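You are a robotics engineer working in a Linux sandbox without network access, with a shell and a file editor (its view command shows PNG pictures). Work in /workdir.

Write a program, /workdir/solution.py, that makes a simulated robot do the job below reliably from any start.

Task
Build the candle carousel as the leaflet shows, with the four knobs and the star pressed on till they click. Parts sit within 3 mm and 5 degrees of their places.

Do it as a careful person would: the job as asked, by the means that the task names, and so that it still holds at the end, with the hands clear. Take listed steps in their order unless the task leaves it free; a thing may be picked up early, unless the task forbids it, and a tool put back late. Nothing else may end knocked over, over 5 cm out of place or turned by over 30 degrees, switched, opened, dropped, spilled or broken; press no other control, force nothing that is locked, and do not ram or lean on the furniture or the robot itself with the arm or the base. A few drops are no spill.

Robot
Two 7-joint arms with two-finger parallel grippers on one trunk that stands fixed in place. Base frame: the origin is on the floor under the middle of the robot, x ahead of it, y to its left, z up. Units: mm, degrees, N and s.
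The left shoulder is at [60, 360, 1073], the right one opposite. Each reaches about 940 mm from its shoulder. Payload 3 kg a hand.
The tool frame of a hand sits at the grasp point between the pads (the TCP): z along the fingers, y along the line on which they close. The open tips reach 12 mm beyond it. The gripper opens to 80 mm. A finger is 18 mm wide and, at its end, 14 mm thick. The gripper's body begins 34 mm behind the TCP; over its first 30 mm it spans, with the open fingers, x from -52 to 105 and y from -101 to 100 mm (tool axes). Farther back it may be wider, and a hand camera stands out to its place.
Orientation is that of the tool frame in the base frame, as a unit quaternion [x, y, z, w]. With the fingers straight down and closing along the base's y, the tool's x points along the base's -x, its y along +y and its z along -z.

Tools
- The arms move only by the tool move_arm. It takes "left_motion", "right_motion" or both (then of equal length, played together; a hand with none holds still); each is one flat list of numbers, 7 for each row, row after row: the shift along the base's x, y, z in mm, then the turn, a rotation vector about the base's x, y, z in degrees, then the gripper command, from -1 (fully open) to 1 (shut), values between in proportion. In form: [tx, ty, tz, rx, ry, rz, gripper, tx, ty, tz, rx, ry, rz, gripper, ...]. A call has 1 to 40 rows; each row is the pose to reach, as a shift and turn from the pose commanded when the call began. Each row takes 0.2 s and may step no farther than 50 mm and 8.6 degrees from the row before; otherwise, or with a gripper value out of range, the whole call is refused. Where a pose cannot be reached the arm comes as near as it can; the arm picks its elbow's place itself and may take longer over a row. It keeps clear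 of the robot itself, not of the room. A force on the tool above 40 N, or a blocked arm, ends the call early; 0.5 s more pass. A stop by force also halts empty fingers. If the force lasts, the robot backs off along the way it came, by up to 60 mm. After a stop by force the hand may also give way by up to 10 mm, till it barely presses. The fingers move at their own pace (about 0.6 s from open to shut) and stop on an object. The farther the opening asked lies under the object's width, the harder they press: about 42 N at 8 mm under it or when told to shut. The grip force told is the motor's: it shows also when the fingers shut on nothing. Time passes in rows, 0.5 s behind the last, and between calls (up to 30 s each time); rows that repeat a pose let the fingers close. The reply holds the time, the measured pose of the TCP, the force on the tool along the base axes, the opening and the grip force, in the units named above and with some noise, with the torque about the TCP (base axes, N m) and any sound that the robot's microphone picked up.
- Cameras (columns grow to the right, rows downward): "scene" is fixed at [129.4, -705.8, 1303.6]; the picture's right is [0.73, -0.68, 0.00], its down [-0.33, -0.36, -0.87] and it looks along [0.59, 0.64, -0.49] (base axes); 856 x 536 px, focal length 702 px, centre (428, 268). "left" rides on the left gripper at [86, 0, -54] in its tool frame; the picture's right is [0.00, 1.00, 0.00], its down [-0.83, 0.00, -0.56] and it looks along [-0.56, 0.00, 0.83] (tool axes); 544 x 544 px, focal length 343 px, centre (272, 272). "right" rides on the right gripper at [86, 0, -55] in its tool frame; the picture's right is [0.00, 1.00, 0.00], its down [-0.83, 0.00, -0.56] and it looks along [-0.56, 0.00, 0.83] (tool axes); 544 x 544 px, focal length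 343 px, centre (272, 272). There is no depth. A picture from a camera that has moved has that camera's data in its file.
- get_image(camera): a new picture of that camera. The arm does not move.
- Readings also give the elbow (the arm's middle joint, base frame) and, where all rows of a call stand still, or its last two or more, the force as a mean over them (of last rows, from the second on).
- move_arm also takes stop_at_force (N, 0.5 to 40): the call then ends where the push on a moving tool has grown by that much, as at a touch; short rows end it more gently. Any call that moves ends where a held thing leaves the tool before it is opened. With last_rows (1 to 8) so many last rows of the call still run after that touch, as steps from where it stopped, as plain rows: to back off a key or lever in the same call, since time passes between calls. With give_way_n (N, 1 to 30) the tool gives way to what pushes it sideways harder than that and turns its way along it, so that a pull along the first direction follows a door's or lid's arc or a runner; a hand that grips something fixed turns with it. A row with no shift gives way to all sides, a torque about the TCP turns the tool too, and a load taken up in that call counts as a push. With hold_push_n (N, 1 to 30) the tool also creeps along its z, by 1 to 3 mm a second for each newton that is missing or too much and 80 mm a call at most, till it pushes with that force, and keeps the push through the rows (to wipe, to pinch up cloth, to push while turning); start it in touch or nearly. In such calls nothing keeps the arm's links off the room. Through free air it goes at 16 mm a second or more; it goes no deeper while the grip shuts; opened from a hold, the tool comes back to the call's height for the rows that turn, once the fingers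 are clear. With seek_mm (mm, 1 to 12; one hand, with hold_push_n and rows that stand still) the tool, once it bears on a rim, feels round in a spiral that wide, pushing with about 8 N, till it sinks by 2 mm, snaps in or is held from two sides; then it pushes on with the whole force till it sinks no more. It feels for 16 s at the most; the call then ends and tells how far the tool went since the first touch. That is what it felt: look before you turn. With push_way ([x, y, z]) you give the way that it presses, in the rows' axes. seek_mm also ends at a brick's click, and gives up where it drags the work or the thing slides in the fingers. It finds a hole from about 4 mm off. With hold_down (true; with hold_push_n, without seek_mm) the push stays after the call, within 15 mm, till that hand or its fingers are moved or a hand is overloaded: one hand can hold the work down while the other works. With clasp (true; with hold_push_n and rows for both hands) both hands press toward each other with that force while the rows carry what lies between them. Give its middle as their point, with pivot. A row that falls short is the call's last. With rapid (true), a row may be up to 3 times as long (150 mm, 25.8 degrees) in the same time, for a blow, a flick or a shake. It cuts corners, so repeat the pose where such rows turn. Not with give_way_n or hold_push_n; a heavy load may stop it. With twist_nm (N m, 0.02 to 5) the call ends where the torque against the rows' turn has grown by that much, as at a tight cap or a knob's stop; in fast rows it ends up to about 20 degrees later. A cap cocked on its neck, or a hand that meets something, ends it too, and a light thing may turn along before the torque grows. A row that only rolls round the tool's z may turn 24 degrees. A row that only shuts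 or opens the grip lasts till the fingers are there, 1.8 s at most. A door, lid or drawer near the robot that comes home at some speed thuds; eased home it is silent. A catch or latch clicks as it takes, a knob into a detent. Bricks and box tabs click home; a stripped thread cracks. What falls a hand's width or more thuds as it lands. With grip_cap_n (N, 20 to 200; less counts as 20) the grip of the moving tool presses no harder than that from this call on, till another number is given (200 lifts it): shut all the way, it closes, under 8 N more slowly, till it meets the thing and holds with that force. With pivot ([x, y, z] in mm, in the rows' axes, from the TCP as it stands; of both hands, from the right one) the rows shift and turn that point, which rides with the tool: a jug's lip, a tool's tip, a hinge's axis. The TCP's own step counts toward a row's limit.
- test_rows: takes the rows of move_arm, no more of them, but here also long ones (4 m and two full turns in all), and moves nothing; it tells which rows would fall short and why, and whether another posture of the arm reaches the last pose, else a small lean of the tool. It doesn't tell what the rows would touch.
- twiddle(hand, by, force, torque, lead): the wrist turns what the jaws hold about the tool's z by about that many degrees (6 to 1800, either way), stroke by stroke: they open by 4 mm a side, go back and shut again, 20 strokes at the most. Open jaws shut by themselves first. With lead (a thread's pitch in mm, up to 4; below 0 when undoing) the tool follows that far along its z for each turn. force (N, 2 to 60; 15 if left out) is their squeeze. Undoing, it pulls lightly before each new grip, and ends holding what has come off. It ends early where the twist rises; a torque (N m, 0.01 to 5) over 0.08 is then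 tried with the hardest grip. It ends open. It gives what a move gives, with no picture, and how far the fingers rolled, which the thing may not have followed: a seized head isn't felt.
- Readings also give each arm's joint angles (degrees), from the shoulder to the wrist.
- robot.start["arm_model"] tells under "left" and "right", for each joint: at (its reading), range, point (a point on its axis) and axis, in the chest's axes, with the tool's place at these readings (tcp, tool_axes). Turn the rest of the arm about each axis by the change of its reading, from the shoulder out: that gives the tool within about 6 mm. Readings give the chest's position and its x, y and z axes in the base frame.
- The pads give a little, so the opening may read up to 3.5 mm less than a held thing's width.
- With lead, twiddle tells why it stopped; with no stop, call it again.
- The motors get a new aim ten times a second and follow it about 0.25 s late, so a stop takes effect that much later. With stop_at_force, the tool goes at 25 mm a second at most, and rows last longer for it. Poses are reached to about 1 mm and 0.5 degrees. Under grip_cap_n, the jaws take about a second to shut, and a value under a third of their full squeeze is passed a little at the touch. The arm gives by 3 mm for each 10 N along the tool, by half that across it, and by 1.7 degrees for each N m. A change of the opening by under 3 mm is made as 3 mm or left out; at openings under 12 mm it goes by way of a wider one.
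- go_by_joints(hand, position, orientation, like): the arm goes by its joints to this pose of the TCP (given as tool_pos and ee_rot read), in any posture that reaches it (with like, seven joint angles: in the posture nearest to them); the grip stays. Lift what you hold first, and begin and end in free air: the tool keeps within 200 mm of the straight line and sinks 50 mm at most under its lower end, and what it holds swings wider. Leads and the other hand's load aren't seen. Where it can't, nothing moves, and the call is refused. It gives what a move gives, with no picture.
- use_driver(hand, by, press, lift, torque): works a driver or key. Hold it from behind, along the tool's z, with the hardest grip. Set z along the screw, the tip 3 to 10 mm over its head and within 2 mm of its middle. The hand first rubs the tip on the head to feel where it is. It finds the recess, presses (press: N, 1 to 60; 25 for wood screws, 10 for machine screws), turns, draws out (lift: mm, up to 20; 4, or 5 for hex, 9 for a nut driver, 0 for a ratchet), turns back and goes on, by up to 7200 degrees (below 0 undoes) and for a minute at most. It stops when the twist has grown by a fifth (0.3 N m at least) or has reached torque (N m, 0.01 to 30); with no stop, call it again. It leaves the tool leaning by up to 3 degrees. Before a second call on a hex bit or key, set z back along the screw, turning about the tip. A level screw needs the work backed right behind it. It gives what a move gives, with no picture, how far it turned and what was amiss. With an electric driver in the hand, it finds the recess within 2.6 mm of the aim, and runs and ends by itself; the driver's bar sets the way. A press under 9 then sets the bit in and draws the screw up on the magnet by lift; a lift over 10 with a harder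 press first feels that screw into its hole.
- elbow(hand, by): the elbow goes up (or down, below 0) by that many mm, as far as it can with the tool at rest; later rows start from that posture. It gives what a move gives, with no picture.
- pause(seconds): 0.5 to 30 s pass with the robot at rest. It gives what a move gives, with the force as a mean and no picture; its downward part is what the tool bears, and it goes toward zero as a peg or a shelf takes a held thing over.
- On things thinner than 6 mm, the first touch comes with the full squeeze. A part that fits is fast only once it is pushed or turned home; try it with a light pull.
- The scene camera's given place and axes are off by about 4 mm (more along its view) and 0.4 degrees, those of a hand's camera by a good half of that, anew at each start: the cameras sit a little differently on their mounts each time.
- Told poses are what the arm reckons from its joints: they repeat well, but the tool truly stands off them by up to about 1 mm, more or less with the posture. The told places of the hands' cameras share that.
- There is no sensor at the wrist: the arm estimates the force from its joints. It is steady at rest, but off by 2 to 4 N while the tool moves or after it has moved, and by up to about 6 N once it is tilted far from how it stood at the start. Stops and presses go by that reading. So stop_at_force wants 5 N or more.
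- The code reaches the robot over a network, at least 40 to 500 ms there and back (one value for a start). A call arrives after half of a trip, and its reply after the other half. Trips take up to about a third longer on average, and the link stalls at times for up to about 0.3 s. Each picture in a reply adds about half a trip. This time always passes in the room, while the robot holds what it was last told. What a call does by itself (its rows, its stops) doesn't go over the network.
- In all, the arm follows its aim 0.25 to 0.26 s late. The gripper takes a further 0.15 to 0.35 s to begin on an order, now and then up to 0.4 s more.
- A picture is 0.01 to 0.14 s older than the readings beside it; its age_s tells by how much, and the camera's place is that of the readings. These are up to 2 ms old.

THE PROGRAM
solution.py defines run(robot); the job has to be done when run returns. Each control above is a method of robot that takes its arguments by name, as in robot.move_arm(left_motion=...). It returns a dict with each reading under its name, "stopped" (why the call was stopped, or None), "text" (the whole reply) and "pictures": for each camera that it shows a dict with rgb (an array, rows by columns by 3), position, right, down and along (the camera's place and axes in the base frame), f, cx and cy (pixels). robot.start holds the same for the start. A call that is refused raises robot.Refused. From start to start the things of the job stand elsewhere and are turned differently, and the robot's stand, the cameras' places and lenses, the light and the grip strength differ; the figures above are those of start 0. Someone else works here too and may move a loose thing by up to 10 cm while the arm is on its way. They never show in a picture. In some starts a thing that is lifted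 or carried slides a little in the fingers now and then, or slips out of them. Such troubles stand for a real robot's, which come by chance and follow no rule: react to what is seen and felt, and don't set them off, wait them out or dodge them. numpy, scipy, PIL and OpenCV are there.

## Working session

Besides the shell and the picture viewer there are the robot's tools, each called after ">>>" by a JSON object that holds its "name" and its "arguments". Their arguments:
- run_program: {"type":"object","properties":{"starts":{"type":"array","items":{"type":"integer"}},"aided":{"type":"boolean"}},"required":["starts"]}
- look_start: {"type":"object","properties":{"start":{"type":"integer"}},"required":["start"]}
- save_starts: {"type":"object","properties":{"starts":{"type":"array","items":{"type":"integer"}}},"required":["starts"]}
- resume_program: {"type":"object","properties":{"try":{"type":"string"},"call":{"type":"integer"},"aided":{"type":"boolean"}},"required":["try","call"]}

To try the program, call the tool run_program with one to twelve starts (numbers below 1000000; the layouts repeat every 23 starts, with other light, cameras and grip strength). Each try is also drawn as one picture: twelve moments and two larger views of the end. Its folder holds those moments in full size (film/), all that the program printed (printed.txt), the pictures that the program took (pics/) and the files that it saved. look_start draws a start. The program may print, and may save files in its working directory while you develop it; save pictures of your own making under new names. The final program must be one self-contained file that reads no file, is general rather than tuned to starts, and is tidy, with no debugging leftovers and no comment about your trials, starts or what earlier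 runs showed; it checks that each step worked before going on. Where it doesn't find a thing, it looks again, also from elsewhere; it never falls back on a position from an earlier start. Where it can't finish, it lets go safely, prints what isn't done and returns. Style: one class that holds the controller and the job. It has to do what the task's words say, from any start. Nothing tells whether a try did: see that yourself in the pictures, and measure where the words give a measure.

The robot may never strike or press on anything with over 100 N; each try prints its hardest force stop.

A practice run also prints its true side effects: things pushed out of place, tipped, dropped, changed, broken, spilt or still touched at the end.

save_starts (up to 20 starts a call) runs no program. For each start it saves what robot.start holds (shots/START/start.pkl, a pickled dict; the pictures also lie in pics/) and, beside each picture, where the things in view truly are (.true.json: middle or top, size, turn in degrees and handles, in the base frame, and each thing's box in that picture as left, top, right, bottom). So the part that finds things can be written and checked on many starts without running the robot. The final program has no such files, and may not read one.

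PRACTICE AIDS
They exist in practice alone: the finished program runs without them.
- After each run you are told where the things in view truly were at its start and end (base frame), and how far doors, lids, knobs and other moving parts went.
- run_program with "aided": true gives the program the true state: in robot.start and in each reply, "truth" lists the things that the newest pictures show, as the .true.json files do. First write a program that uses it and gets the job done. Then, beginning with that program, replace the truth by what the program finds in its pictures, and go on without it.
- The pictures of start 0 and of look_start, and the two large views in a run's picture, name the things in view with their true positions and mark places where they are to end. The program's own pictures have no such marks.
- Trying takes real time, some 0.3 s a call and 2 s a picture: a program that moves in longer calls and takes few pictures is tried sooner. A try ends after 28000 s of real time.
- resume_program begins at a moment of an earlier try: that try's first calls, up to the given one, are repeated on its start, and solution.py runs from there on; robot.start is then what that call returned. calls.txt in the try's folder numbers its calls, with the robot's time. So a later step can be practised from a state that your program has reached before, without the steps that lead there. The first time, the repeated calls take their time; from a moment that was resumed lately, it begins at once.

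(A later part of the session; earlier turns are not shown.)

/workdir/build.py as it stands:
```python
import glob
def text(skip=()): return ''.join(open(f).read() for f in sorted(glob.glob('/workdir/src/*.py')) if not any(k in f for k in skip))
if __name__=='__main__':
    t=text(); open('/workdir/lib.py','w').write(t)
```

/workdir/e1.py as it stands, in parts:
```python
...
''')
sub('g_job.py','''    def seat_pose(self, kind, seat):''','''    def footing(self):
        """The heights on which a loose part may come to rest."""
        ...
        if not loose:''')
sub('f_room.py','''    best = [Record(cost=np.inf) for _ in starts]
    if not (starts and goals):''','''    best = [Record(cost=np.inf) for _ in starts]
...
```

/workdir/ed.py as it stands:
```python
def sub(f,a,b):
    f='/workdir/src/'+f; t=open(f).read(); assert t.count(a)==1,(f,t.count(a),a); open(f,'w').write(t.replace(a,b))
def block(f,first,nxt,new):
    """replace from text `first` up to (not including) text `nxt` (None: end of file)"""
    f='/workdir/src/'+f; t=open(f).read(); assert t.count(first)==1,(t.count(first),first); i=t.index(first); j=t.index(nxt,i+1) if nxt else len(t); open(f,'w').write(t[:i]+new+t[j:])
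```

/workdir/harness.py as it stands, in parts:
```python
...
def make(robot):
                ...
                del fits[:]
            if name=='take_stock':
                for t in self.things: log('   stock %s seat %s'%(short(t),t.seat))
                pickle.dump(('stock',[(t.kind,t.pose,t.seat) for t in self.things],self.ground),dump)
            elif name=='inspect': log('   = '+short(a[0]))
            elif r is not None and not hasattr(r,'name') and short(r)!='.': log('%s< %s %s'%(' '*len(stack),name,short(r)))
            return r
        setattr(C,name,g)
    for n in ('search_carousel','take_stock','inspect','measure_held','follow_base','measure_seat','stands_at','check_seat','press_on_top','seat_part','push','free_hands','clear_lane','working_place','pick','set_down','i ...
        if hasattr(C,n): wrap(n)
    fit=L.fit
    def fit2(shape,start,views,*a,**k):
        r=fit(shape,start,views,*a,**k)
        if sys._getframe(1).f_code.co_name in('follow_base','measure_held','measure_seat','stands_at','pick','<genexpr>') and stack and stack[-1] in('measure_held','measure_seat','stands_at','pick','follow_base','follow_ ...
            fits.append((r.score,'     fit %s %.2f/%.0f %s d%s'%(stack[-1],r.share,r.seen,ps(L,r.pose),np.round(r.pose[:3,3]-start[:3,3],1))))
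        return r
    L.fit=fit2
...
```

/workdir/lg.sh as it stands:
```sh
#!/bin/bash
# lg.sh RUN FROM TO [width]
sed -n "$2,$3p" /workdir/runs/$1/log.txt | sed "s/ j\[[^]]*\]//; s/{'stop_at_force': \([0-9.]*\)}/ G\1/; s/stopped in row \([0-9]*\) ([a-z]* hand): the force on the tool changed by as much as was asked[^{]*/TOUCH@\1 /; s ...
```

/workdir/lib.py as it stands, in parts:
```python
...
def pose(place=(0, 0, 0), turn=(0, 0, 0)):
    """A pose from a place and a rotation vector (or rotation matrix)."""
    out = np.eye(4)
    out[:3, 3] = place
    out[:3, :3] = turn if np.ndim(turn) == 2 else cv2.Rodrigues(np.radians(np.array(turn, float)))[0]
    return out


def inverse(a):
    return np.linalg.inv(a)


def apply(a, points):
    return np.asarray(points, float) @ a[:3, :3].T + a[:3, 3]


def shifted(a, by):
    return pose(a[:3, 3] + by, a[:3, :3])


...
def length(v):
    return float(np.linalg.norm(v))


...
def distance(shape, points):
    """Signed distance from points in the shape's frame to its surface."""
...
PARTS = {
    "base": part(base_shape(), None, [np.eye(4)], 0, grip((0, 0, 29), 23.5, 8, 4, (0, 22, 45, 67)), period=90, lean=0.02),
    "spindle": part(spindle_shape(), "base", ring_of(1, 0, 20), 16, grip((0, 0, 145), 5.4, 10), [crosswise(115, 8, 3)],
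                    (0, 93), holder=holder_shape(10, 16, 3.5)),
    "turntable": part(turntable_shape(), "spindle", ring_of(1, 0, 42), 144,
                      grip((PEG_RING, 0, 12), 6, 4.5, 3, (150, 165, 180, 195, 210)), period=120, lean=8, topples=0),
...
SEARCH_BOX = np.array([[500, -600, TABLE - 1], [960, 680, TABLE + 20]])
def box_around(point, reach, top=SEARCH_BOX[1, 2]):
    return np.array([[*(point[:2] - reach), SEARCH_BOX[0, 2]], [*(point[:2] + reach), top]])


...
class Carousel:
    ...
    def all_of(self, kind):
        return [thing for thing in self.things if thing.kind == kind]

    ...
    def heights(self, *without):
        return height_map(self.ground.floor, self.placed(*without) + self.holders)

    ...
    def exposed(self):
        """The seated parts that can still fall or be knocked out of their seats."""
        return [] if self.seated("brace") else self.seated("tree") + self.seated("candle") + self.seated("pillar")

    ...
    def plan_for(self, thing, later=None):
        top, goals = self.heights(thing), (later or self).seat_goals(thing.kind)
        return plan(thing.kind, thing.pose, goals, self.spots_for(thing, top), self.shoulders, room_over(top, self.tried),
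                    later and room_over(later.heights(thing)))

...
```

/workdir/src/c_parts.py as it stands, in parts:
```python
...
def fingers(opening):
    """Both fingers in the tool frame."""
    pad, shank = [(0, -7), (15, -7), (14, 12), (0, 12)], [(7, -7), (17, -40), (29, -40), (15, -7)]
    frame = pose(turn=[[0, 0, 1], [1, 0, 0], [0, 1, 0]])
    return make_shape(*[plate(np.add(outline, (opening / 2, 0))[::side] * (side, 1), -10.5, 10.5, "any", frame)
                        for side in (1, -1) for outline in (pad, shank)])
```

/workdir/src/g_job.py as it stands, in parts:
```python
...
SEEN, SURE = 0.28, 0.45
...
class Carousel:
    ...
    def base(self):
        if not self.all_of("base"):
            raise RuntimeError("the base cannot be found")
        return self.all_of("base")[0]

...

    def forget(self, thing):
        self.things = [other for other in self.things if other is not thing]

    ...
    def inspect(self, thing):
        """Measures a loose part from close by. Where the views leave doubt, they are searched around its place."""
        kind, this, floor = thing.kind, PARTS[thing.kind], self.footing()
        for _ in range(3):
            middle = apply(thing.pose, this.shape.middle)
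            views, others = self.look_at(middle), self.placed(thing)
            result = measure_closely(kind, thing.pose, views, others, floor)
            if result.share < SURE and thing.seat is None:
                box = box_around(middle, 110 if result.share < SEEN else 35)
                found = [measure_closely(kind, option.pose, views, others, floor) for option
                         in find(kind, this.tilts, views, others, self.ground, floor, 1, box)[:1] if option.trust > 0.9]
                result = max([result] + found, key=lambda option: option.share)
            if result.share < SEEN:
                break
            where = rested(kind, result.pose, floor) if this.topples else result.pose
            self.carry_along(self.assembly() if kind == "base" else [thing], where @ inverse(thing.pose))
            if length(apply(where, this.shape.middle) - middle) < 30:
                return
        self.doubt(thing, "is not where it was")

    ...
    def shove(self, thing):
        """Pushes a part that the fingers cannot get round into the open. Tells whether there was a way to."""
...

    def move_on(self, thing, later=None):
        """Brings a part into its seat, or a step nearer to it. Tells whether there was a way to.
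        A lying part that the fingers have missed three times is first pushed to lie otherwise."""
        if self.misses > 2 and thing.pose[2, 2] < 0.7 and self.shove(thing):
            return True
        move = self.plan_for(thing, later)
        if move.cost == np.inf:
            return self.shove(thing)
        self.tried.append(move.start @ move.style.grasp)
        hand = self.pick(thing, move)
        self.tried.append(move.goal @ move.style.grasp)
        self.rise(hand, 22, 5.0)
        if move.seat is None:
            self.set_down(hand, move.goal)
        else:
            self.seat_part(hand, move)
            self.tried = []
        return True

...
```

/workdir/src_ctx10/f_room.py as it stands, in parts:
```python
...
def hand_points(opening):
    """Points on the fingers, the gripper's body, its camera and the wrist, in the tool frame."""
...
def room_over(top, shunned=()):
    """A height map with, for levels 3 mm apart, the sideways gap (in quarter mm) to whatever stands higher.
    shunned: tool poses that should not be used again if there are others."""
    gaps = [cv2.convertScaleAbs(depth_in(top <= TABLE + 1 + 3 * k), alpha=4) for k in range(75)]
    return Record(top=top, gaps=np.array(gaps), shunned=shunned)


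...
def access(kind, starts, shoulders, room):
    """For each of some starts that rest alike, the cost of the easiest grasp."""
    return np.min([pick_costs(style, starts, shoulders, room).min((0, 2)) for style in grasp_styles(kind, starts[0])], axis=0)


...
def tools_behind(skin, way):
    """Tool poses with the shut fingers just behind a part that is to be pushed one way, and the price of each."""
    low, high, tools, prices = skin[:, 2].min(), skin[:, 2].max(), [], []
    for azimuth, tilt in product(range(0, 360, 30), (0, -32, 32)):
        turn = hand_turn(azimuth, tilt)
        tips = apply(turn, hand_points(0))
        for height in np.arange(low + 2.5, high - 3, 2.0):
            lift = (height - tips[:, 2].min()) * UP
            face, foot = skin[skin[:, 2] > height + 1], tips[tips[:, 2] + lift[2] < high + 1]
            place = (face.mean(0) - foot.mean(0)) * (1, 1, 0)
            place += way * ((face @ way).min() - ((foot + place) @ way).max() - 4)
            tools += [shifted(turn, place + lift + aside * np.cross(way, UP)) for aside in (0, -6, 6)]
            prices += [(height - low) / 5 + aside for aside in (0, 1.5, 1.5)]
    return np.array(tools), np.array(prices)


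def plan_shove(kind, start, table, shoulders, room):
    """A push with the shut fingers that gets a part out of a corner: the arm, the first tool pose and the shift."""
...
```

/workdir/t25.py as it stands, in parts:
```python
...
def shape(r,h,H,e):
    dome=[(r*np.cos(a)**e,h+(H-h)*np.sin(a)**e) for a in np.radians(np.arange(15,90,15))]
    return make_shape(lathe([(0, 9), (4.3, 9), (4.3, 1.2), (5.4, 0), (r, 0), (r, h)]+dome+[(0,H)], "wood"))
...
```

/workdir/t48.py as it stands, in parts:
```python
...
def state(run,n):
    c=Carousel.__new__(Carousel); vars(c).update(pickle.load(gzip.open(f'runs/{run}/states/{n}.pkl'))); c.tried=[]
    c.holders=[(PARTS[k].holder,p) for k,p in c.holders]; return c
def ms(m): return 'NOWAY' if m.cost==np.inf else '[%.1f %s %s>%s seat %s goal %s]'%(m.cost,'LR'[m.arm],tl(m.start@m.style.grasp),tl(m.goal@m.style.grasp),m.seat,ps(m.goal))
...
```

```bash
cd /workdir && ./lg.sh 044_start65 1 2000 170 | grep -v "^ *#.* w\(80\|79\)\.\|stock \(base\|spin\|turn\|candle\|knob\|fan\|star\|tree\)\|  view " | head -150
```

```text
> free_hands   [0]
STATE call 320
> advance brace  [0]
 > inspect brace(863.6 -275.2 748.8 | t0.3 az-22 yaw17.5)  [0]
   = brace(863.5 -276.0 746.4 | t0.2 az-111 yaw17.6)
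 < plan_for move[9.8 arm1 seatNone open31 pick(903.5 -263.4 763.4 | t149.9 az18 yaw-162.5) put(868.0 -375.0 756.9 | t150.0 az0 yaw180.0)]
 > pick brace(863.5 -276.0 746.4 | t0.2 az-111 yaw17.6) [8]
  #325 808s r n12 d(49.5 20.9 -36.4) -> [903.4, -263.7, 783.7] F[-0.1, -1.1, -1.6] w30.4  
  #327 811s r n12 d(0.2 0.1 -20.3) G6 -> [904.0, -263.9, 763.6] F[-0.3, -0.6, -1.4] w30.4  
  #328 813s r n3 d(0.0 0.0 0.0) -> [904.1, -264.0, 763.6] F[-0.3, -0.8, -1.6] w15.0  
     fit pick 0.38/2065 (861.3 -276.9 747.2 | t1.1 az22 yaw17.4) d[-2.2 -0.9  0.8]
  #329 814s r n6 d(0.0 0.0 22.0) -> [903.6, -263.7, 785.5] F[-0.5, -0.4, -0.9] w15.0  
 > set_down right (826.0 -375.0 740.0 | t0.0 az0 yaw0.0)  [19]
  #330 817s r n9 d(-35.6 -111.3 7.4) -> [868.0, -374.9, 792.8] F[-1.0, -1.0, -2.3] w15.0  
     fit measure_held 0.00/0 (823.6 -375.1 780.1 | t12.1 az1 yaw0.4) d[0. 0. 0.]
  < measure_held False
  #332 822s r n15 d(0.0 -0.1 -36.7) G6.0 -> [868.7, -374.7, 759.0] F[-0.9, -1.8, 0.3] w15.0 TOUCH@15 
  #333 823s r n3 d(0.0 0.0 0.0) -> [868.7, -374.7, 759.0] F[-0.9, -1.8, -0.1] w31.1  
  < let_go (826.6 -374.7 742.1 | t0.3 az-47 yaw0.1)
  #334 825s r n5 d(0.0 0.0 40.0) -> [869.1, -374.7, 798.6] F[-0.3, -1.2, -1.9] w31.1  
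STATE call 334
> advance brace  [31]
 > inspect brace(826.6 -374.7 742.1 | t0.0 az133 yaw0.1)  [31]
   = brace(826.3 -374.5 743.1 | t3.3 az-92 yaw0.1)
 < plan_for move[1.8 arm1 seat0 open31 pick(826.2 -333.1 755.5 | t176.7 az88 yaw-89.9) put(610.9 164.6 879.0 | t180.0 az134 yaw-45.8)]
 > pick brace(826.3 -374.5 743.1 | t3.3 az-92 yaw0.1) [37]
  #339 837s r n13 d(8.8 51.4 -37.8) -> [826.0, -333.1, 775.3] F[-0.7, 1.0, 0.1] w31.5  
  #341 840s r n11 d(0.7 -0.0 -19.8) G6 -> [826.5, -333.0, 755.4] F[0.5, -0.4, -1.3] w31.5  
  #342 842s r n3 d(0.0 0.0 0.0) -> [826.5, -332.9, 755.4] F[0.3, -0.6, -1.2] w15.0  
     fit pick 0.71/2417 (826.8 -374.7 743.0 | t3.6 az-83 yaw0.2) d[ 0.5 -0.2 -0.1]
  #343 843s r n6 d(0.0 0.0 22.0) -> [826.5, -332.2, 777.4] F[-0.8, 0.9, -0.3] w15.0  
 > seat_part right [46]
  > insert right [46]
  #344 846s r n26 d(-215.6 496.8 189.5) -> [779.7, -224.7, 828.4] F[0.2, -0.3, -1.8] w0.0 the held thing left the tool; the commanded pose is now the measured one 
!! insert: RuntimeError('the brace slipped out of the hand')
!! seat_part: RuntimeError('the brace slipped out of the hand')
!! advance: RuntimeError('the brace slipped out of the hand')
> free_hands   [49]
  #345 847s r n3 d(0.0 0.0 0.0) -> [779.7, -225.2, 828.3] F[0.3, -0.2, -2.0] w11.9  
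  #346 848s r n4 d(0.0 0.0 30.0) -> [779.4, -224.8, 858.6] F[0.7, -0.2, -1.5] w11.9  
> take_stock   [51]
  #347 853s r n20 d(-329.4 -225.2 191.4) -> [449.9, -450.2, 1050.0] F[-1.7, 0.3, -0.7] w11.9  
 > check_seat brace(639.6 132.8 869.9 | t0.0 az-10 yaw-46.1)  [88]
  > stands_at brace(639.6 132.8 869.9 | t0.0 az-10 yaw-46.1) .  [101]
     fit stands_at 0.05/4349 (640.3 133.1 870.6 | t2.8 az-164 yaw-46.1) d[0.7 0.3 0.7]
 < check_seat False
 > check_seat pillar(690.5 181.8 760.8 | t0.0 az-10 yaw-91.1)  [102]
  > stands_at pillar(690.5 181.8 760.8 | t0.0 az-10 yaw-91.1) .  [109]
     fit stands_at 0.08/1447 (694.8 181.3 758.9 | t2.6 az161 yaw-91.1) d[ 4.3 -0.6 -1.9]
 < check_seat False
 > check_seat pillar(688.6 81.9 760.8 | t0.0 az-10 yaw-91.1)  [109]
  > stands_at pillar(688.6 81.9 760.8 | t0.0 az-10 yaw-91.1) .  [115]
     fit stands_at 0.08/1673 (692.4 77.9 768.7 | t3.7 az145 yaw-91.2) d[ 3.7 -4.  -0.1]
 < check_seat False
 > check_seat brace(640.1 133.1 868.7 | t0.0 az32 yaw-46.1)  [191]
  > stands_at brace(640.1 133.1 868.7 | t0.0 az32 yaw-46.1) .  [203]
     fit stands_at 0.05/4366 (640.5 133.1 869.6 | t2.0 az-156 yaw-46.3) d[0.5 0.1 1. ]
 < check_seat False
 > check_seat pillar(691.0 182.0 759.6 | t0.0 az32 yaw-91.1)  [203]
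  > stands_at pillar(691.0 182.0 759.6 | t0.0 az32 yaw-91.1) .  [211]
     fit stands_at 0.09/1486 (695.4 178.1 758.5 | t3.9 az134 yaw-91.2) d[ 4.5 -3.9 -1.1]
 < check_seat False
 > check_seat pillar(689.0 82.1 759.7 | t0.0 az32 yaw-91.1)  [211]
  > stands_at pillar(689.0 82.1 759.7 | t0.0 az32 yaw-91.1) .  [217]
     fit stands_at 0.08/1682 (691.6 77.4 768.2 | t3.8 az129 yaw-91.2) d[ 2.6 -4.7  0.5]
 < check_seat False
   stock pillar(591.0 184.0 759.7 | t0.0 az32 yaw14.1) seat 2
   stock pillar(589.0 84.0 759.7 | t0.0 az32 yaw29.0) seat 3
   stock brace(800.6 -293.4 751.2 | t7.7 az-76 yaw7.9) seat None
   stock pillar(715.7 186.6 764.5 | t97.4 az8 yaw97.8) seat None
STATE call 424
> advance pillar  [245]
 > inspect pillar(715.7 186.6 764.5 | t97.4 az8 yaw97.8)  [245]
   = pillar(716.0 187.3 762.5 | t97.3 az8 yaw97.9)
 < plan_for move[7.8 arm0 seat1 open34 pick(768.7 196.5 762.9 | t157.1 az-134 yaw5.2) put(693.0 189.2 812.7 | t100.7 az-106 yaw-106.0)]
 > pick pillar(716.0 187.3 762.5 | t97.3 az8 yaw97.9) [267]
  #429 1080s l n21 d(-10.0 1.3 -35.0) -> [768.9, 196.8, 785.5] F[-1.3, 0.0, 0.5] w33.6  
  #430 1081s l n1 d(0.0 0.0 0.0){'hand': 'left', 'by': 300} -> [768.6, 196.3, 785.7] F[-0.3, 0.0, 0.3] w33.6  {'left hand out of reach, approached as far as the arm can':
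  #432 1085s l n13 d(0.1 0.3 -26.8) G6 -> [769.1, 196.8, 761.9] F[-0.3, 1.8, 1.6] w33.9 TOUCH@13 
  #433 1086s l n3 d(0.0 0.0 0.0) -> [769.1, 196.7, 761.8] F[-0.1, 1.8, 1.1] w16.4  
     fit pick 0.52/1230 (717.3 187.7 763.3 | t98.2 az8 yaw97.7) d[1.3 0.5 0.9]
  #434 1088s l n6 d(0.0 0.0 22.0) -> [768.9, 196.2, 783.4] F[-0.3, -0.3, 1.0] w16.4  
 > seat_part left [278]
  > insert left [278]
  #435 1093s l n18 d(-29.6 -3.2 63.8) -> [739.6, 193.7, 846.5] F[-0.1, -0.8, 0.1] w16.4  
  #436 1096s l n16 d(-29.9 -3.8 17.7) -> [709.5, 189.3, 865.3] F[-1.2, 1.0, 1.6] w16.4  
  #437 1100s l n12 d(-16.5 -1.2 -0.4) -> [693.3, 189.0, 864.3] F[-1.2, 1.1, 1.8] w16.4  
  #438 1101s l n3 d(-0.3 -0.9 -9.5) G7.0 -> [693.0, 188.1, 854.7] F[-1.0, 0.8, 2.3] w16.4  
     fit measure_held 0.58/1311 (691.4 183.7 802.4 | t0.9 az-93 yaw-15.9) d[0.7 1.4 1.4]
   < measure_held True
    > follow_base .  [293]
     fit follow_base 0.53/1469 (639.8 133.6 739.3 | t0.0 az-105 yaw-91.1) d[-0.1 -0.2 -0.7]
    < follow_base True
   < measure_seat (690.8 182.6 760.0 | t0.0 az-177 yaw-91.1)
  #440 1104s l n5 d(-0.7 -0.3 -21.9) G7.0 -> [692.0, 187.2, 833.7] F[-1.6, 1.2, 2.3] w16.4  
  #441 1109s l n21 d(0.3 0.6 -25.9) G7.0 -> [692.5, 187.5, 812.3] F[-1.0, 0.7, 2.9] w16.4 TOUCH@20 
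   > push left 13  [304]
  #442 1110s l n20 d(0.0 0.0 -23.0) G10.1 -> [692.5, 187.5, 811.9] F[-1.0, 1.0, 2.3] w16.4 TOUCH@6 
  #443 1112s l n3 d(0.0 0.0 0.0) -> [692.6, 187.5, 812.0] F[-1.0, 0.9, 2.6] w34.3  
  < let_go (690.9 182.1 760.1 | t0.3 az72 yaw-16.1)
  #444 1114s l n5 d(0.0 0.0 45.0) -> [692.4, 187.9, 857.3] F[-1.1, 0.5, 0.7] w34.3  
  > follow_base .  [313]
     fit follow_base 0.50/1836 (640.1 133.5 739.0 | t0.0 az-100 yaw-91.1) d[-0.3 -0.3 -1. ]
  < follow_base True
  > check_seat pillar(691.1 182.5 760.0 | t0.0 az27 yaw-16.1) .  [313]
   > stands_at pillar(691.1 182.5 760.0 | t0.0 az27 yaw-16.1) .  [313]
     fit stands_at 0.62/888 (691.6 182.6 760.3 | t0.2 az-118 yaw-16.1) d[ 0.5  0.1 -7.7]
   < stands_at 0.1299761296916131
  < check_seat True
STATE call 445
> advance pillar  [313]
 > search_carousel pillar  [313]
 > inspect pillar(664.4 54.1 791.2 | t87.9 az147 yaw-123.1)  [355]
   = pillar(664.9 54.7 789.5 | t87.3 az147 yaw-122.5)
 < plan_for nomove
 > shove pillar(664.9 54.7 789.5 | t87.3 az147 yaw-122.5)  [374]
  #461 1182s r n17 d(-187.4 109.1 -4.0) -> [433.6, 161.1, 843.3] F[-1.3, -0.4, 0.0] w0.0  
  #462 1183s r n1 d(0.0 0.0 0.0){'hand': 'right', 'by': 300} -> [433.9, 161.2, 843.5] F[-0.9, -0.7, -1.6] w0.0  {'right hand out of reach, approached as far as the arm ca
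  #463 1187s r n16 d(-0.7 -0.2 -44.1) G6 -> [433.5, 160.8, 799.4] F[0.6, 1.8, -1.2] w0.0  
  #464 1192s r n19 d(20.4 -7.3 -0.0) G8 -> [453.6, 153.3, 799.2] F[-1.4, 0.1, -0.5] w0.0  
  #465 1193s r n4 d(0.0 0.0 30.0) -> [453.4, 153.4, 829.1] F[-0.5, -0.4, -1.4] w0.0  
 < shove True
STATE call 465
> advance pillar  [387]
 > inspect pillar(681.2 48.5 789.5 | t87.3 az147 yaw-122.5)  [387]
!! inspect: RuntimeError('the pillar is not where it was')
!! advance: RuntimeError('the pillar is not where it was')
> free_hands   [401]
> take_stock   [401]
  #472 1218s r n1 d(0.0 0.0 0.0){'hand': 'right', 'position': [450.0, -450.0, 1050.0], 'orientation': [0, 1, 0, 0], 'like': [0, -25, 0, 147, 0, 58, 0]} -> [450.4, -449.8,
 > check_seat brace(639.6 132.9 869.8 | t0.0 az22 yaw-46.1)  [440]
  > stands_at brace(639.6 132.9 869.8 | t0.0 az22 yaw-46.1) .  [450]
     fit stands_at 0.05/4202 (639.4 131.8 870.6 | t3.4 az124 yaw-45.6) d[-0.2 -1.1  0.8]
 < check_seat False
 > check_seat pillar(688.6 82.0 760.8 | t0.0 az22 yaw-91.1)  [451]
  > stands_at pillar(688.6 82.0 760.8 | t0.0 az22 yaw-91.1) .  [456]
     fit stands_at 0.08/1664 (691.6 80.3 767.5 | t2.6 az159 yaw-91.1) d[ 2.9 -1.7  2.7]
 < check_seat False
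 > check_seat brace(639.8 133.0 868.9 | t0.0 az38 yaw-46.2)  [526]
  #533 1366s r n1 d(0.0 0.0 0.0){'hand': 'right', 'position': [450.0, -450.0, 1050.0], 'orientation': [0, 1, 0, 0], 'like': [0, -25, 0, 147, 0, 58, 0]} -> [450.0, -449.6,
  > stands_at brace(639.8 133.0 868.9 | t0.0 az38 yaw-46.2) .  [538]
     fit stands_at 0.05/4273 (639.7 132.3 870.2 | t1.1 az101 yaw-46.4) d[-0.2 -0.7  1.3]
 < check_seat False
 > check_seat pillar(688.7 81.9 759.8 | t0.0 az38 yaw-91.2)  [539]
  > stands_at pillar(688.7 81.9 759.8 | t0.0 az38 yaw-91.2) .  [544]
     fit stands_at 0.08/1656 (691.4 81.2 766.0 | t2.4 az176 yaw-91.2) d[ 2.6 -0.7  2.2]
 < check_seat False
   stock pillar(590.8 183.9 759.9 | t0.0 az38 yaw14.1) seat 2
   stock pillar(588.8 84.0 759.9 | t0.0 az38 yaw28.9) seat 3
   stock pillar(690.8 181.9 759.8 | t0.0 az38 yaw-16.1) seat 1
```

```bash
cd /workdir && grep -n "advance\|inspect\|shove\|plan_for\|   = \|stock pillar.*None\|w0.0" runs/044_start65/log.txt | sed -n '/^[0-9]*:> advance pillar  \[387/,$p' | sed "s/ j\[[^]]*\]//" | cut -c1-150 | head -60; ls runs/044_start65/states
```

```text
233:> advance pillar  [387]
234: > inspect pillar(681.2 48.5 789.5 | t87.3 az147 yaw-122.5)  [387]
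241:!! inspect: RuntimeError('the pillar is not where it was')
242:!! advance: RuntimeError('the pillar is not where it was')
325:> advance pillar  [569]
337: > inspect pillar(664.2 53.9 791.2 | t88.0 az147 yaw-123.4)  [621]
344:   = pillar(664.7 54.4 789.6 | t87.6 az147 yaw-123.3)
345: > plan_for pillar(664.7 54.4 789.6 | t87.6 az147 yaw-123.3) None  [639]
346: < plan_for nomove
347: > shove pillar(664.7 54.4 789.6 | t87.6 az147 yaw-123.3)  [640]
348:  #557 1473s r n17 d(-189.1 103.8 -6.8) -> [431.6, 156.2, 840.1] F[0.1, 0.8, -1.0] w0.0  
349:  #558 1477s r n16 d(0.0 -0.2 -40.7){'stop_at_force': 6} -> [431.4, 155.5, 799.9] F[-0.2, -0.3, 0.7] w0.0  
350:  #559 1481s r n19 d(20.9 -7.1 -0.5){'stop_at_force': 8} -> [452.0, 148.6, 798.8] F[0.2, -0.7, -0.4] w0.0  
351:  #560 1482s r n4 d(0.0 0.0 30.0) -> [452.3, 148.5, 829.2] F[0.4, -0.6, -1.6] w0.0  
352: < shove True
354:> advance pillar  [651]
355: > inspect pillar(681.0 48.5 789.6 | t87.6 az147 yaw-123.3)  [651]
362:!! inspect: RuntimeError('the pillar is not where it was')
363:!! advance: RuntimeError('the pillar is not where it was')
446:> advance pillar  [848]
458: > inspect pillar(664.5 53.7 790.9 | t87.5 az147 yaw-123.4)  [904]
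464:   = pillar(665.0 54.7 789.5 | t87.2 az147 yaw-122.7)
465: > plan_for pillar(665.0 54.7 789.5 | t87.2 az147 yaw-122.7) None  [926]
466: < plan_for nomove
467: > shove pillar(665.0 54.7 789.5 | t87.2 az147 yaw-122.7)  [927]
468:  #651 1774s r n17 d(-190.0 110.3 -4.3) -> [430.7, 162.6, 842.8] F[-1.4, 0.4, 1.0] w0.0  
469:  #652 1778s r n16 d(0.6 -0.4 -43.4){'stop_at_force': 6} -> [432.0, 162.3, 800.0] F[-0.3, -0.4, 0.1] w0.0  
470:  #653 1783s r n19 d(20.0 -7.6 -0.6){'stop_at_force': 8} -> [451.8, 153.8, 799.8] F[-0.6, 0.4, -0.8] w0.0  
471:  #654 1784s r n4 d(0.0 0.0 30.0) -> [451.9, 154.2, 829.0] F[-0.2, 0.6, -1.4] w0.0  
472: < shove True
474:> advance pillar  [941]
475: > inspect pillar(681.4 47.9 789.5 | t87.2 az147 yaw-122.7)  [941]
482:!! inspect: RuntimeError('the pillar is not where it was')
483:!! advance: RuntimeError('the pillar is not where it was')
566:> advance pillar  [1156]
578: > inspect pillar(664.2 54.1 791.4 | t87.9 az147 yaw-123.3)  [1218]
584:   = pillar(664.9 54.6 789.8 | t87.5 az147 yaw-123.3)
585: > plan_for pillar(664.9 54.6 789.8 | t87.5 az147 yaw-123.3) None  [1245]
586: < plan_for nomove
587: > shove pillar(664.9 54.6 789.8 | t87.5 az147 yaw-123.3)  [1247]
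588:  #745 2075s r n17 d(-186.5 108.7 -3.7) -> [434.0, 161.9, 843.3] F[-0.4, 1.8, -0.7] w0.0  
589:  #746 2076s r n1 d(0.0 0.0 0.0){'hand': 'right', 'by': 300} -> [434.3, 161.7, 843.1] F[-0.3, 0.5, 0.0] w0.0  {'right hand out of reach, approache
590:  #747 2080s r n16 d(-0.4 0.1 -43.5){'stop_at_force': 6} -> [433.7, 162.1, 800.2] F[-0.2, -0.1, -1.8] w0.0  
591:  #748 2084s r n19 d(20.9 -7.8 -0.6){'stop_at_force': 8} -> [453.9, 154.1, 799.3] F[-0.8, 0.0, -0.9] w0.0  
592:  #749 2086s r n4 d(0.0 0.0 30.0) -> [454.3, 154.4, 829.0] F[-1.3, 0.4, -0.2] w0.0  
593: < shove True
595:> advance pillar  [1262]
596: > inspect pillar(680.9 48.4 789.8 | t87.5 az147 yaw-123.3)  [1262]
603:!! inspect: RuntimeError('the pillar is not where it was')
604:!! advance: RuntimeError('the pillar is not where it was')
687:> advance pillar  [1472]
699: > inspect pillar(664.2 53.8 791.4 | t87.9 az147 yaw-123.5)  [1526]
706:   = pillar(664.6 54.2 789.6 | t87.5 az147 yaw-123.4)
707: > plan_for pillar(664.6 54.2 789.6 | t87.5 az147 yaw-123.4) None  [1546]
708: < plan_for nomove
709: > shove pillar(664.6 54.2 789.6 | t87.5 az147 yaw-123.4)  [1547]
710:  #841 2372s r n17 d(-187.8 109.0 -3.7) -> [432.8, 161.4, 843.2] F[-0.3, 0.3, -1.2] w0.0  
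711:  #842 2376s r n16 d(0.9 0.3 -41.8){'stop_at_force': 6} -> [433.8, 161.7, 801.7] F[-1.4, -0.3, 0.7] w0.0  
712:  #843 2380s r n19 d(20.6 -7.5 -0.3){'stop_at_force': 8} -> [454.7, 153.9, 801.3] F[-2.3, 1.1, -0.4] w0.0  
713:  #844 2382s r n4 d(0.0 0.0 30.0) -> [454.8, 154.1, 831.3] F[-2.6, -0.1, -1.8] w0.0  
320.pkl
334.pkl
424.pkl
445.pkl
465.pkl
541.pkl
560.pkl
636.pkl
654.pkl
730.pkl
749.pkl
825.pkl
844.pkl
920.pkl
939.pkl
```

```bash
cd /workdir && cat > e.py <<'E'
from ed import *
sub('f_room.py','''        tips = apply(turn, hand_points(0))
''','''        tips = apply(turn, fingers(0).skin)
''')
E
python e.py; python build.py; cat > t86.py <<'E'
from t48 import *
c=state('044_start65',465); x=[t for t in c.all_of('pillar') if t.seat is None][0]
x.pose=shifted(x.pose,np.array([664.9,54.7,789.5])-x.pose[:3,3]); print(ps(x.pose))
t=time.time(); s=plan_shove('pillar',x.pose,c.ground.table,c.shoulders,room_over(c.heights(x)))
print('shove',s.cost, (s.arm,ps(s.tool),s.shift.round()) if s.cost<np.inf else '', time.time()-t)
for o in c.exposed():
    a=access('pillar',[x.pose],c.shoulders,room_over(c.heights(x,o)))[0]
    print(o.kind,ps(o.pose),round(float(distance(PARTS['pillar'].shape,apply(inverse(x.pose)@o.pose,PARTS[o.kind].shape.skin)).min()),1),a)
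    if a<np.inf:
        seat=o.seat; o.seat=None; print('   out',ms(c.plan_for(o,c))); o.seat=seat
print(len(fingers(0).skin), fingers(0).skin.min(0), fingers(0).skin.max(0))
E
python t86.py
```

```text
(664.9 54.7 789.5 | t87.3 az147 yaw-122.5)
shove 23.724844778536387 (np.int64(0), '(529.4 113.7 799.6 | t148.0 az0 yaw180.0)', array([21., -8.,  0.])) 1.723938226699829
tree (668.5 114.1 786.2 | t0.4 az170 yaw126.7) 26.6 inf
tree (647.0 167.4 786.0 | t0.4 az170 yaw-82.0) 50.7 inf
tree (611.6 122.1 785.8 | t0.4 az170 yaw21.9) 8.8 inf
candle (722.1 131.9 761.0 | t0.0 az18 yaw-46.3) 66.2 inf
candle (641.7 215.5 761.0 | t0.0 az18 yaw-60.7) 78.9 inf
candle (638.5 51.5 761.0 | t0.0 az18 yaw43.9) 1.5 5.22108342019504
   out [4.9 R 18/89>18/30 seat None goal (617.5 -103.5 748.0 | t0.0 az0 yaw30.0)]
candle (558.1 135.1 761.0 | t0.0 az18 yaw43.9) 3.1 inf
pillar (591.1 184.4 760.0 | t0.0 az-40 yaw14.1) 46.3 inf
pillar (589.1 84.5 760.0 | t0.0 az18 yaw29.0) 1.3 5.696991881395201
   out NOWAY
pillar (691.1 182.5 760.0 | t0.0 az27 yaw-16.1) 77.2 inf
147 [-10.5 -28.  -40. ] [10.5 28.  12. ]
```

```bash
cd /workdir && cat > e.py <<'E'
from ed import *
G='g_job.py'
sub(G,'''                box = box_around(middle, 110 if result.share < SEEN else 35)
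''','''                box = box_around(middle, 110 if result.share < SEEN else 35, max(middle[2], SEARCH_BOX[1, 2]))
''')
sub(G,'''    def move_on(self, thing, later=None):
''','''    def make_room(self, thing):
        """Takes out a seated part that keeps the fingers from a fallen one, and goes on with the fallen one."""
        for other in self.exposed():
            if access(thing.kind, [thing.pose], self.shoulders, room_over(self.heights(thing, other)))[0] < 12:
                seat, other.seat = other.seat, None
                if self.plan_for(other, self).cost < np.inf:
                    self.move_on(other, self)
                    self.inspect(thing)
                    return self.move_on(thing)
                other.seat = seat
        return False

    def move_on(self, thing, later=None):
''')
sub(G,'''        if move.cost == np.inf:
            return self.shove(thing)
''','''        if move.cost == np.inf:
            return (self.on_carousel(thing) and self.make_room(thing)) or self.shove(thing)
''')
sub(G,'''    def forget(self, thing):
''','''    def on_carousel(self, thing):
        return length((apply(thing.pose, PARTS[thing.kind].shape.middle) - self.base().pose[:3, 3])[:2]) < 100

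    def forget(self, thing):
''')
E
python e.py; python build.py; sed -i "s/'follow_turntable','bring_out')/'follow_turntable','bring_out','make_room')/" harness.py; echo '["044_start65",445]' > resume.json; grep -n "box_around" src/*.py | head
```

```text
src/e_search.py:9:def box_around(point, reach, top=SEARCH_BOX[1, 2]):
src/e_search.py:262:        return find(kind, (0, 25, 60, 90, 120, 155), views, known, ground, floor, 1, box_around(place, 125, TABLE + 185))
src/g_job.py:301:                box = box_around(middle, 110 if result.share < SEEN else 35, max(middle[2], SEARCH_BOX[1, 2]))
```

>>> {"name": "resume_program", "arguments": {"try": "044_start65", "call": 445}}

```text
start 65: the program ran to its end; ended at 2690 s after 566 calls; force stops 0; side effects: carousel crown on the floor; picture: runs/045_start65/film.png
truly, at the start (base frame, mm): carousel base middle [756.0, 134.0, 758.0], turned -86.0 degrees; steel spindle middle [826.0, 300.0, 833.0], turned -91.0 degrees; white turntable middle [670.0, 481.0, 769.0], turned -32.0 degrees; fir tree middle [835.0, 349.0, 775.0], turned -122.0 degrees; fir tree middle [787.0, 348.0, 775.0], turned 151.0 degrees; fir tree middle [596.0, 242.0, 767.0], turned -54.0 degrees; turned pillar middle [835.0, -60.0, 814.0], turned -90.0 degrees; turned pillar middle [835.0, -115.0, 814.0], turned -90.0 degrees; turned pillar middle [775.0, -60.0, 814.0], turned -90.0 degrees; turned pillar middle [775.0, -115.0, 814.0], turned -90.0 degrees; red cross brace middle [864.0, -276.0, 756.0], turned -73.0 degrees; little red candle middle [680.0, -70.0, 778.0], turned -90.0 degrees; little red candle middle [680.0, -136.0, 778.0], turned -90.0 degrees; little red candle middle [680.0, -202.0, 778.0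], turned -90.0 degrees; little red candle middle [680.0, -268.0, 778.0], turned -90.0 degrees; fan wheel middle [851.0, 508.0, 759.0], turned 79.0 degrees
truly, at the end (base frame, mm): carousel base middle [686.0, 74.0, 765.0], turned -115.0 degrees; steel spindle middle [689.0, 82.0, 850.0], turned -171.0 degrees; white turntable middle [688.0, 79.0, 802.0], turned -71.0 degrees; fir tree middle [657.0, 71.0, 824.0], turned -59.0 degrees; fir tree middle [695.0, 113.0, 819.0], turned 75.0 degrees; fir tree middle [713.0, 59.0, 823.0], turned 75.0 degrees; turned pillar middle [622.0, 57.0, 835.0], turned -164.0 degrees; turned pillar middle [668.0, 217.0, 749.0], turned -127.0 degrees; turned pillar middle [754.0, 214.0, 749.0], turned -130.0 degrees; turned pillar middle [670.0, 60.0, 776.0], turned 20.0 degrees; red cross brace middle [334.0, -22.0, 8.0], turned 101.0 degrees; little red candle middle [761.0, 43.0, 799.0], turned -115.0 degrees; little red candle middle [722.0, 150.0, 791.0], turned -144.0 degrees; little red candle middle [614.0, 112.0, 797.0], turned -81.0 degrees; little red candle middle [636.0, -151.0, 755.0], turned 150.0 degrees; fan wheel middle [851.0, 508.0, 759.0], turned 79.0 degrees
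Hitch: the pillar has left its seat
Hitch: the pillar has been moved
Not done: candle, pillar, brace, knob, fan, star
```

```bash
cd /workdir; ./lg.sh 045_start65 1 2000 170 | grep -v "^ *#.* w\(80\|79\)\.\|stock \(base\|spin\|turn\|knob\|fan\|star\|tree\)\|  view \|follow_base \(.  \|True\)\|> stands_at" | head -150
```

```text
> free_hands   [0]
STATE call 445
> advance pillar  [0]
 > search_carousel pillar  [0]
  #455 1134s l n1 d(0.0 0.0 0.0){'hand': 'left', 'position': [450.0, 450.0, 1050.0], 'orientation': [0, 1, 0, 0], 'like': [0, -25, 0, 147, 0, 58, 0]} -> [449.8, 449.8, 10
 > inspect pillar(566.2 117.6 795.1 | t91.9 az-33 yaw57.0)  [102]
   = pillar(566.6 118.4 794.2 | t92.3 az-33 yaw57.0)
 < plan_for nomove
 > make_room pillar(566.6 118.4 794.2 | t92.3 az-33 yaw57.0)  [130]
  < plan_for move[5.5 arm1 seatNone open30 pick(638.5 51.5 810.5 | t162.0 az89 yaw-91.1) put(617.5 -103.5 797.5 | t162.0 az30 yaw-150.0)]
  < plan_for move[5.5 arm1 seatNone open30 pick(638.5 51.5 810.5 | t162.0 az89 yaw-91.1) put(617.5 -103.5 797.5 | t162.0 az30 yaw-150.0)]
  > pick candle(638.5 51.5 761.0 | t0.0 az18 yaw43.9) [139]
  #465 1202s r n18 d(1.7 -11.8 42.5) -> [637.0, 55.9, 910.8] F[-0.7, -1.5, -1.6] w30.1  
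  #466 1204s r n9 d(1.5 -4.4 0.1) -> [638.9, 51.5, 911.6] F[-0.6, 0.4, -2.5] w30.1  
  #468 1211s r n28 d(-0.8 -0.0 -101.1) G6 -> [637.9, 51.7, 810.0] F[-0.6, -1.3, -1.0] w30.1  
  #469 1212s r n3 d(0.0 0.0 0.0) -> [637.9, 51.7, 810.0] F[-0.5, -1.4, -1.0] w12.9  
     fit pick 0.84/166 (638.2 51.1 761.0 | t0.2 az167 yaw43.9) d[-0.3 -0.4 -0. ]
  #470 1214s r n6 d(0.0 0.0 22.0) -> [638.3, 51.4, 832.3] F[-1.9, -0.7, -2.6] w12.9  
  > set_down right (617.5 -103.5 748.0 | t0.0 az0 yaw30.0)  [167]
  #471 1218s r n17 d(-20.8 -154.9 -6.1) -> [617.2, -103.1, 825.9] F[-0.7, 0.1, -2.0] w12.9  
     fit measure_held 0.84/310 (617.2 -104.1 776.5 | t3.5 az36 yaw30.3) d[17.1  9.6  0.1]
   < measure_held True
  #473 1222s r n13 d(0.4 -0.3 -29.7) G6.0 -> [617.5, -103.1, 796.9] F[-2.8, 1.0, 0.0] w12.9  
  #474 1224s r n3 d(0.0 0.0 0.0) -> [617.4, -103.3, 796.5] F[-1.4, 0.1, -0.4] w30.1  
   < let_go (617.1 -103.2 747.7 | t0.4 az-3 yaw29.9)
  #475 1225s r n5 d(0.0 0.0 40.0) -> [617.5, -103.6, 836.6] F[-1.3, 0.1, -1.1] w30.1  
  > inspect pillar(566.6 118.4 794.2 | t92.3 az-33 yaw57.0)  [181]
   = pillar(664.8 54.0 776.7 | t76.2 az148 yaw-122.1)
  < plan_for nomove
  > make_room pillar(664.8 54.0 776.7 | t76.2 az148 yaw-122.1)  [195]
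   < plan_for nomove
  < make_room False
  > shove pillar(664.8 54.0 776.7 | t76.2 az148 yaw-122.1)  [201]
  #483 1258s r n1 d(0.0 0.0 0.0){'hand': 'right', 'position': [450.0, -450.0, 1050.0], 'orientation': [0, 1, 0, 0], 'like': [0, -25, 0, 147, 0, 58, 0]} -> [449.9, -449.8,
  #484 1264s l n20 d(82.4 -338.0 -208.7) -> [532.2, 112.1, 841.4] F[-0.5, -0.9, -1.3] w0.0  
  #485 1268s l n18 d(0.0 -0.2 -51.7) G6 -> [532.5, 111.7, 789.8] F[-1.6, -0.4, -0.9] w0.0  
  #486 1272s l n19 d(20.4 -7.3 -0.1) G8 -> [552.5, 104.7, 789.7] F[-1.4, -0.2, -0.8] w0.0  
  #487 1274s l n4 d(0.0 0.0 30.0) -> [552.8, 104.4, 819.1] F[-1.2, -0.9, -0.8] w0.0  
  < shove True
 < make_room True
STATE call 487
> advance candle  [225]
 > inspect candle(617.1 -103.2 747.7 | t0.0 az-3 yaw29.9)  [225]
  #488 1280s l n22 d(-102.8 345.6 230.9) -> [450.0, 450.0, 1050.1] F[-2.1, -1.5, -1.0] w0.0  
  #489 1285s l n1 d(0.0 0.0 0.0){'hand': 'left', 'position': [450.0, 450.0, 1050.0], 'orientation': [0, 1, 0, 0], 'like': [0, -25, 0, 147, 0, 58, 0]} -> [450.0, 449.8, 10
   = candle(618.5 -102.4 747.3 | t0.1 az-57 yaw29.9)
 < plan_for move[1.5 arm1 seat0 open30 pick(618.5 -102.5 794.3 | t179.9 az123 yaw-135.1) put(638.5 51.5 808.0 | t180.0 az104 yaw-76.1)]
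 > pick candle(618.5 -102.4 747.3 | t0.1 az-57 yaw29.9) [241]
  #494 1298s r n12 d(1.2 0.5 -28.6) -> [618.7, -102.5, 814.5] F[-0.7, 1.6, -2.2] w30.1  
  #496 1301s r n12 d(-0.3 0.2 -20.2) G6 -> [618.0, -102.5, 794.4] F[-0.2, 0.8, -1.1] w30.1  
  #497 1303s r n3 d(0.0 0.0 0.0) -> [618.0, -102.5, 794.5] F[-0.1, 1.5, -1.2] w13.6  
     fit pick 0.85/327 (618.7 -101.9 747.3 | t0.1 az-74 yaw29.9) d[ 0.2  0.5 -0. ]
  #498 1305s r n6 d(0.0 0.0 22.0) -> [618.1, -102.7, 816.4] F[-0.4, 1.4, -1.7] w13.6  
 > seat_part right [249]
  > insert right [249]
  #499 1308s r n13 d(20.4 154.2 59.1) -> [638.3, 51.3, 875.2] F[-0.3, -1.2, -1.1] w13.6  
  #500 1310s r n6 d(0.2 0.2 -25.0) G7.0 -> [638.7, 52.3, 850.3] F[-0.8, 1.9, -2.0] w13.6  
     fit measure_held 0.82/294 (639.4 52.6 802.5 | t1.2 az113 yaw104.2) d[-2.5 10.   3.6]
   < measure_held True
     fit follow_base 0.47/2368 (636.6 134.9 739.2 | t0.0 az42 yaw-89.6) d[ 0.2  0.5 -0.8]
   < measure_seat (637.1 52.9 761.0 | t0.0 az34 yaw-89.6)
     review pillar(686.3 185.2 760.0 | t0.0 az91 yaw-14.6) 0.06/189
!! insert: RuntimeError('the pillar has left its seat')
!! seat_part: RuntimeError('the pillar has left its seat')
!! advance: RuntimeError('the pillar has left its seat')
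> free_hands   [257]
  #502 1313s l n3 d(0.0 0.0 0.0) -> [449.7, 450.0, 1050.2] F[-0.5, -0.8, 0.1] w11.9  
  #503 1314s l n4 d(0.0 0.0 30.0) -> [449.6, 450.2, 1080.1] F[-0.9, -1.2, -0.6] w11.9  
 > set_down right (618.5 -102.4 747.3 | t0.1 az-57 yaw44.9)  [262]
  #504 1316s l n7 d(0.4 -0.2 -30.1) -> [449.9, 450.0, 1049.6] F[-1.8, -0.4, -0.6] w11.9  
  #505 1319s r n13 d(-20.2 -154.7 -25.6) -> [618.2, -102.4, 824.4] F[-0.1, 0.0, -0.3] w13.6  
     fit measure_held 0.80/355 (619.0 -101.6 776.6 | t1.0 az27 yaw45.1) d[14.1 14.2  0. ]
  < measure_held True
  #507 1324s r n14 d(0.2 -0.1 -31.3) G6.0 -> [618.6, -102.8, 794.5] F[0.1, 0.3, 2.8] w13.6  
  #508 1325s r n3 d(0.0 0.0 0.0) -> [618.4, -102.6, 793.5] F[0.3, 1.7, -0.6] w29.7  
  < let_go (619.0 -102.4 747.7 | t0.6 az-128 yaw44.7)
  #509 1327s r n5 d(0.0 0.0 40.0) -> [618.1, -102.3, 833.3] F[-0.6, 0.0, 0.5] w29.7  
> take_stock   [276]
  #510 1332s r n20 d(-168.1 -347.7 216.7) -> [450.3, -450.2, 1049.6] F[-0.3, 0.5, -1.1] w29.7  
 > check_seat brace(636.5 133.2 870.0 | t0.0 az24 yaw-44.9)  [317]
     fit stands_at 0.05/4345 (637.4 133.2 869.3 | t1.8 az147 yaw-45.3) d[ 0.9  0.  -0.7]
 < check_seat False
 > check_seat pillar(686.5 83.3 761.0 | t0.0 az24 yaw-89.9)  [330]
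     fit stands_at 0.08/1682 (689.2 81.3 768.5 | t3.0 az137 yaw-90.0) d[ 2.8 -2.   3.5]
 < check_seat False
 > check_seat candle(636.5 51.2 762.0 | t0.0 az24 yaw-89.9)  [337]
     fit stands_at 0.04/448 (636.3 52.9 762.5 | t1.4 az169 yaw-89.9) d[-0.2  1.7  0.5]
 < check_seat False
 > check_seat pillar(586.4 183.1 761.0 | t0.0 az24 yaw-89.9)  [348]
  #552 1424s r n1 d(0.0 0.0 0.0){'hand': 'right', 'position': [450.0, -450.0, 1050.0], 'orientation': [0, 1, 0, 0], 'like': [0, -25, 0, 147, 0, 58, 0]} -> [450.0, -450.0,
     fit stands_at 0.15/1832 (582.5 188.8 775.4 | t2.4 az-59 yaw-89.9) d[-3.9  5.6  2.3]
 < check_seat False
 > check_seat pillar(686.4 183.3 761.0 | t0.0 az24 yaw-89.9)  [361]
     fit stands_at 0.06/1549 (689.5 187.5 760.0 | t1.7 az-149 yaw-89.9) d[ 3.2  4.2 -1. ]
 < check_seat False
  #574 1493s l n1 d(0.0 0.0 0.0){'hand': 'left', 'position': [450.0, 450.0, 1050.0], 'orientation': [0, 1, 0, 0], 'like': [0, -25, 0, 147, 0, 58, 0]} -> [450.3, 450.3, 10
 > check_seat brace(636.8 133.3 869.1 | t0.1 az26 yaw-45.0)  [452]
  #588 1527s r n1 d(0.0 0.0 0.0){'hand': 'right', 'position': [450.0, -450.0, 1050.0], 'orientation': [0, 1, 0, 0], 'like': [0, -25, 0, 147, 0, 58, 0]} -> [449.7, -449.8,
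     fit stands_at 0.04/4367 (637.6 133.3 869.2 | t1.9 az-159 yaw-45.1) d[0.8 0.  0.1]
 < check_seat False
 > check_seat pillar(686.7 83.2 760.0 | t0.1 az26 yaw-90.0)  [471]
     fit stands_at 0.07/1677 (690.2 79.6 768.6 | t3.5 az135 yaw-90.0) d[ 3.5 -3.6  0.6]
 < check_seat False
 > check_seat candle(636.7 51.2 761.1 | t0.1 az26 yaw-90.0)  [480]
     fit stands_at 0.05/451 (636.5 51.4 761.6 | t2.5 az-166 yaw-90.0) d[-0.3  0.2  0.5]
 < check_seat False
 > check_seat pillar(586.7 183.2 760.1 | t0.1 az26 yaw-90.0)  [493]
     fit stands_at 0.13/1661 (583.8 186.7 765.5 | t1.0 az-46 yaw-90.0) d[-2.9  3.5  1.4]
 < check_seat False
 > check_seat pillar(686.7 183.2 760.0 | t0.1 az26 yaw-90.0)  [506]
     fit stands_at 0.06/1563 (690.7 186.9 759.0 | t2.0 az-154 yaw-90.0) d[ 4.   3.7 -1. ]
 < check_seat False
   stock candle(718.7 133.2 761.0 | t0.1 az26 yaw-45.2) seat 1
   stock candle(636.7 215.2 761.0 | t0.1 az26 yaw-59.6) seat 2
   stock candle(554.7 133.2 761.1 | t0.1 az26 yaw45.0) seat 3
   stock pillar(586.7 83.2 760.1 | t0.1 az26 yaw30.1) seat 3
   stock pillar(681.1 48.2 776.7 | t76.2 az148 yaw-122.1) seat None
   stock candle(619.0 -102.4 747.7 | t0.0 az-128 yaw44.7) seat None
   stock pillar(714.7 212.5 749.9 | t90.0 az2 yaw92.4) seat None
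STATE call 611
> advance candle  [546]
 > inspect candle(619.0 -102.4 747.7 | t0.0 az-128 yaw44.7)  [546]
   = candle(619.9 -103.2 747.8 | t0.0 az59 yaw44.7)
 < plan_for move[2.9 arm1 seat0 open30 pick(620.0 -103.1 797.3 | t162.0 az60 yaw-120.3) put(636.8 51.2 810.6 | t162.0 az120 yaw-60.0)]
 > pick candle(619.9 -103.2 747.8 | t0.0 az59 yaw44.7) [576]
  #617 1633s r n21 d(170.0 346.6 -232.7) -> [620.6, -103.0, 817.0] F[0.0, 0.9, -0.8] w30.1  
  #619 1636s r n11 d(-1.3 0.2 -19.7) G6 -> [618.8, -103.1, 797.9] F[-0.6, 0.1, 0.0] w30.1  
  #620 1638s r n3 d(0.0 0.0 0.0) -> [618.9, -103.2, 797.9] F[-0.4, -1.0, 0.8] w12.9  
     fit pick 0.76/385 (618.9 -103.5 747.7 | t0.2 az-101 yaw44.7) d[-1.1 -0.3 -0.1]
  #621 1640s r n6 d(0.0 0.0 22.0) -> [619.2, -103.1, 819.0] F[-2.4, -1.4, -1.8] w12.9  
 > seat_part right [593]
  > insert right [593]
  #622 1643s r n16 d(17.6 154.3 60.2) -> [636.3, 51.3, 879.8] F[-1.1, 1.2, 0.3] w12.9  
  #623 1645s r n6 d(0.5 -0.1 -26.6) G7.0 -> [637.1, 51.1, 853.1] F[0.3, 0.6, -1.1] w12.9  
     fit measure_held 0.79/320 (637.6 50.1 802.6 | t0.9 az98 yaw119.7) d[-4.5  8.2 -1.3]
   < measure_held True
     fit follow_base 0.46/2685 (636.6 134.7 739.0 | t0.0 az10 yaw-89.6) d[-0.   0.7 -0.9]
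   < measure_seat (637.2 52.7 761.0 | t0.0 az25 yaw-89.6)
     review tree(642.5 168.8 786.0 | t0.4 az171 yaw-80.5) 0.26/216
  #625 1649s r n5 d(-0.2 1.8 -20.7) G7.0 -> [636.9, 53.0, 832.1] F[-1.4, -1.3, 0.7] w12.9  
  #626 1654s r n21 d(0.0 -0.1 -24.7) G7.0 -> [637.5, 53.0, 810.9] F[-2.7, -0.8, -0.4] w12.9 TOUCH@21 
   > push right 13  [625]
  #627 1656s r n20 d(0.0 0.0 -23.0) G13 -> [637.6, 53.0, 810.9] F[-2.7, -0.7, -1.1] w12.9 TOUCH@7 
  #628 1657s r n3 d(0.0 0.0 0.0) -> [637.6, 53.0, 810.9] F[-2.8, -1.1, -0.8] w29.7  
  < let_go (638.0 52.7 760.5 | t0.1 az128 yaw120.3)
  #629 1659s r n5 d(0.0 0.0 45.0) -> [637.0, 53.4, 855.8] F[0.3, -0.5, -1.3] w29.7  
     fit follow_base 0.48/2698 (636.6 134.8 738.9 | t0.0 az-16 yaw-89.5) d[-0.1  0.8 -1.1]
  > check_seat candle(637.3 52.8 761.0 | t0.0 az-20 yaw120.4) .  [638]
     fit stands_at 0.85/242 (638.3 51.3 760.8 | t0.5 az63 yaw120.4) d[ 1.  -1.5 -4.2]
   < stands_at -0.6563039642952617
```

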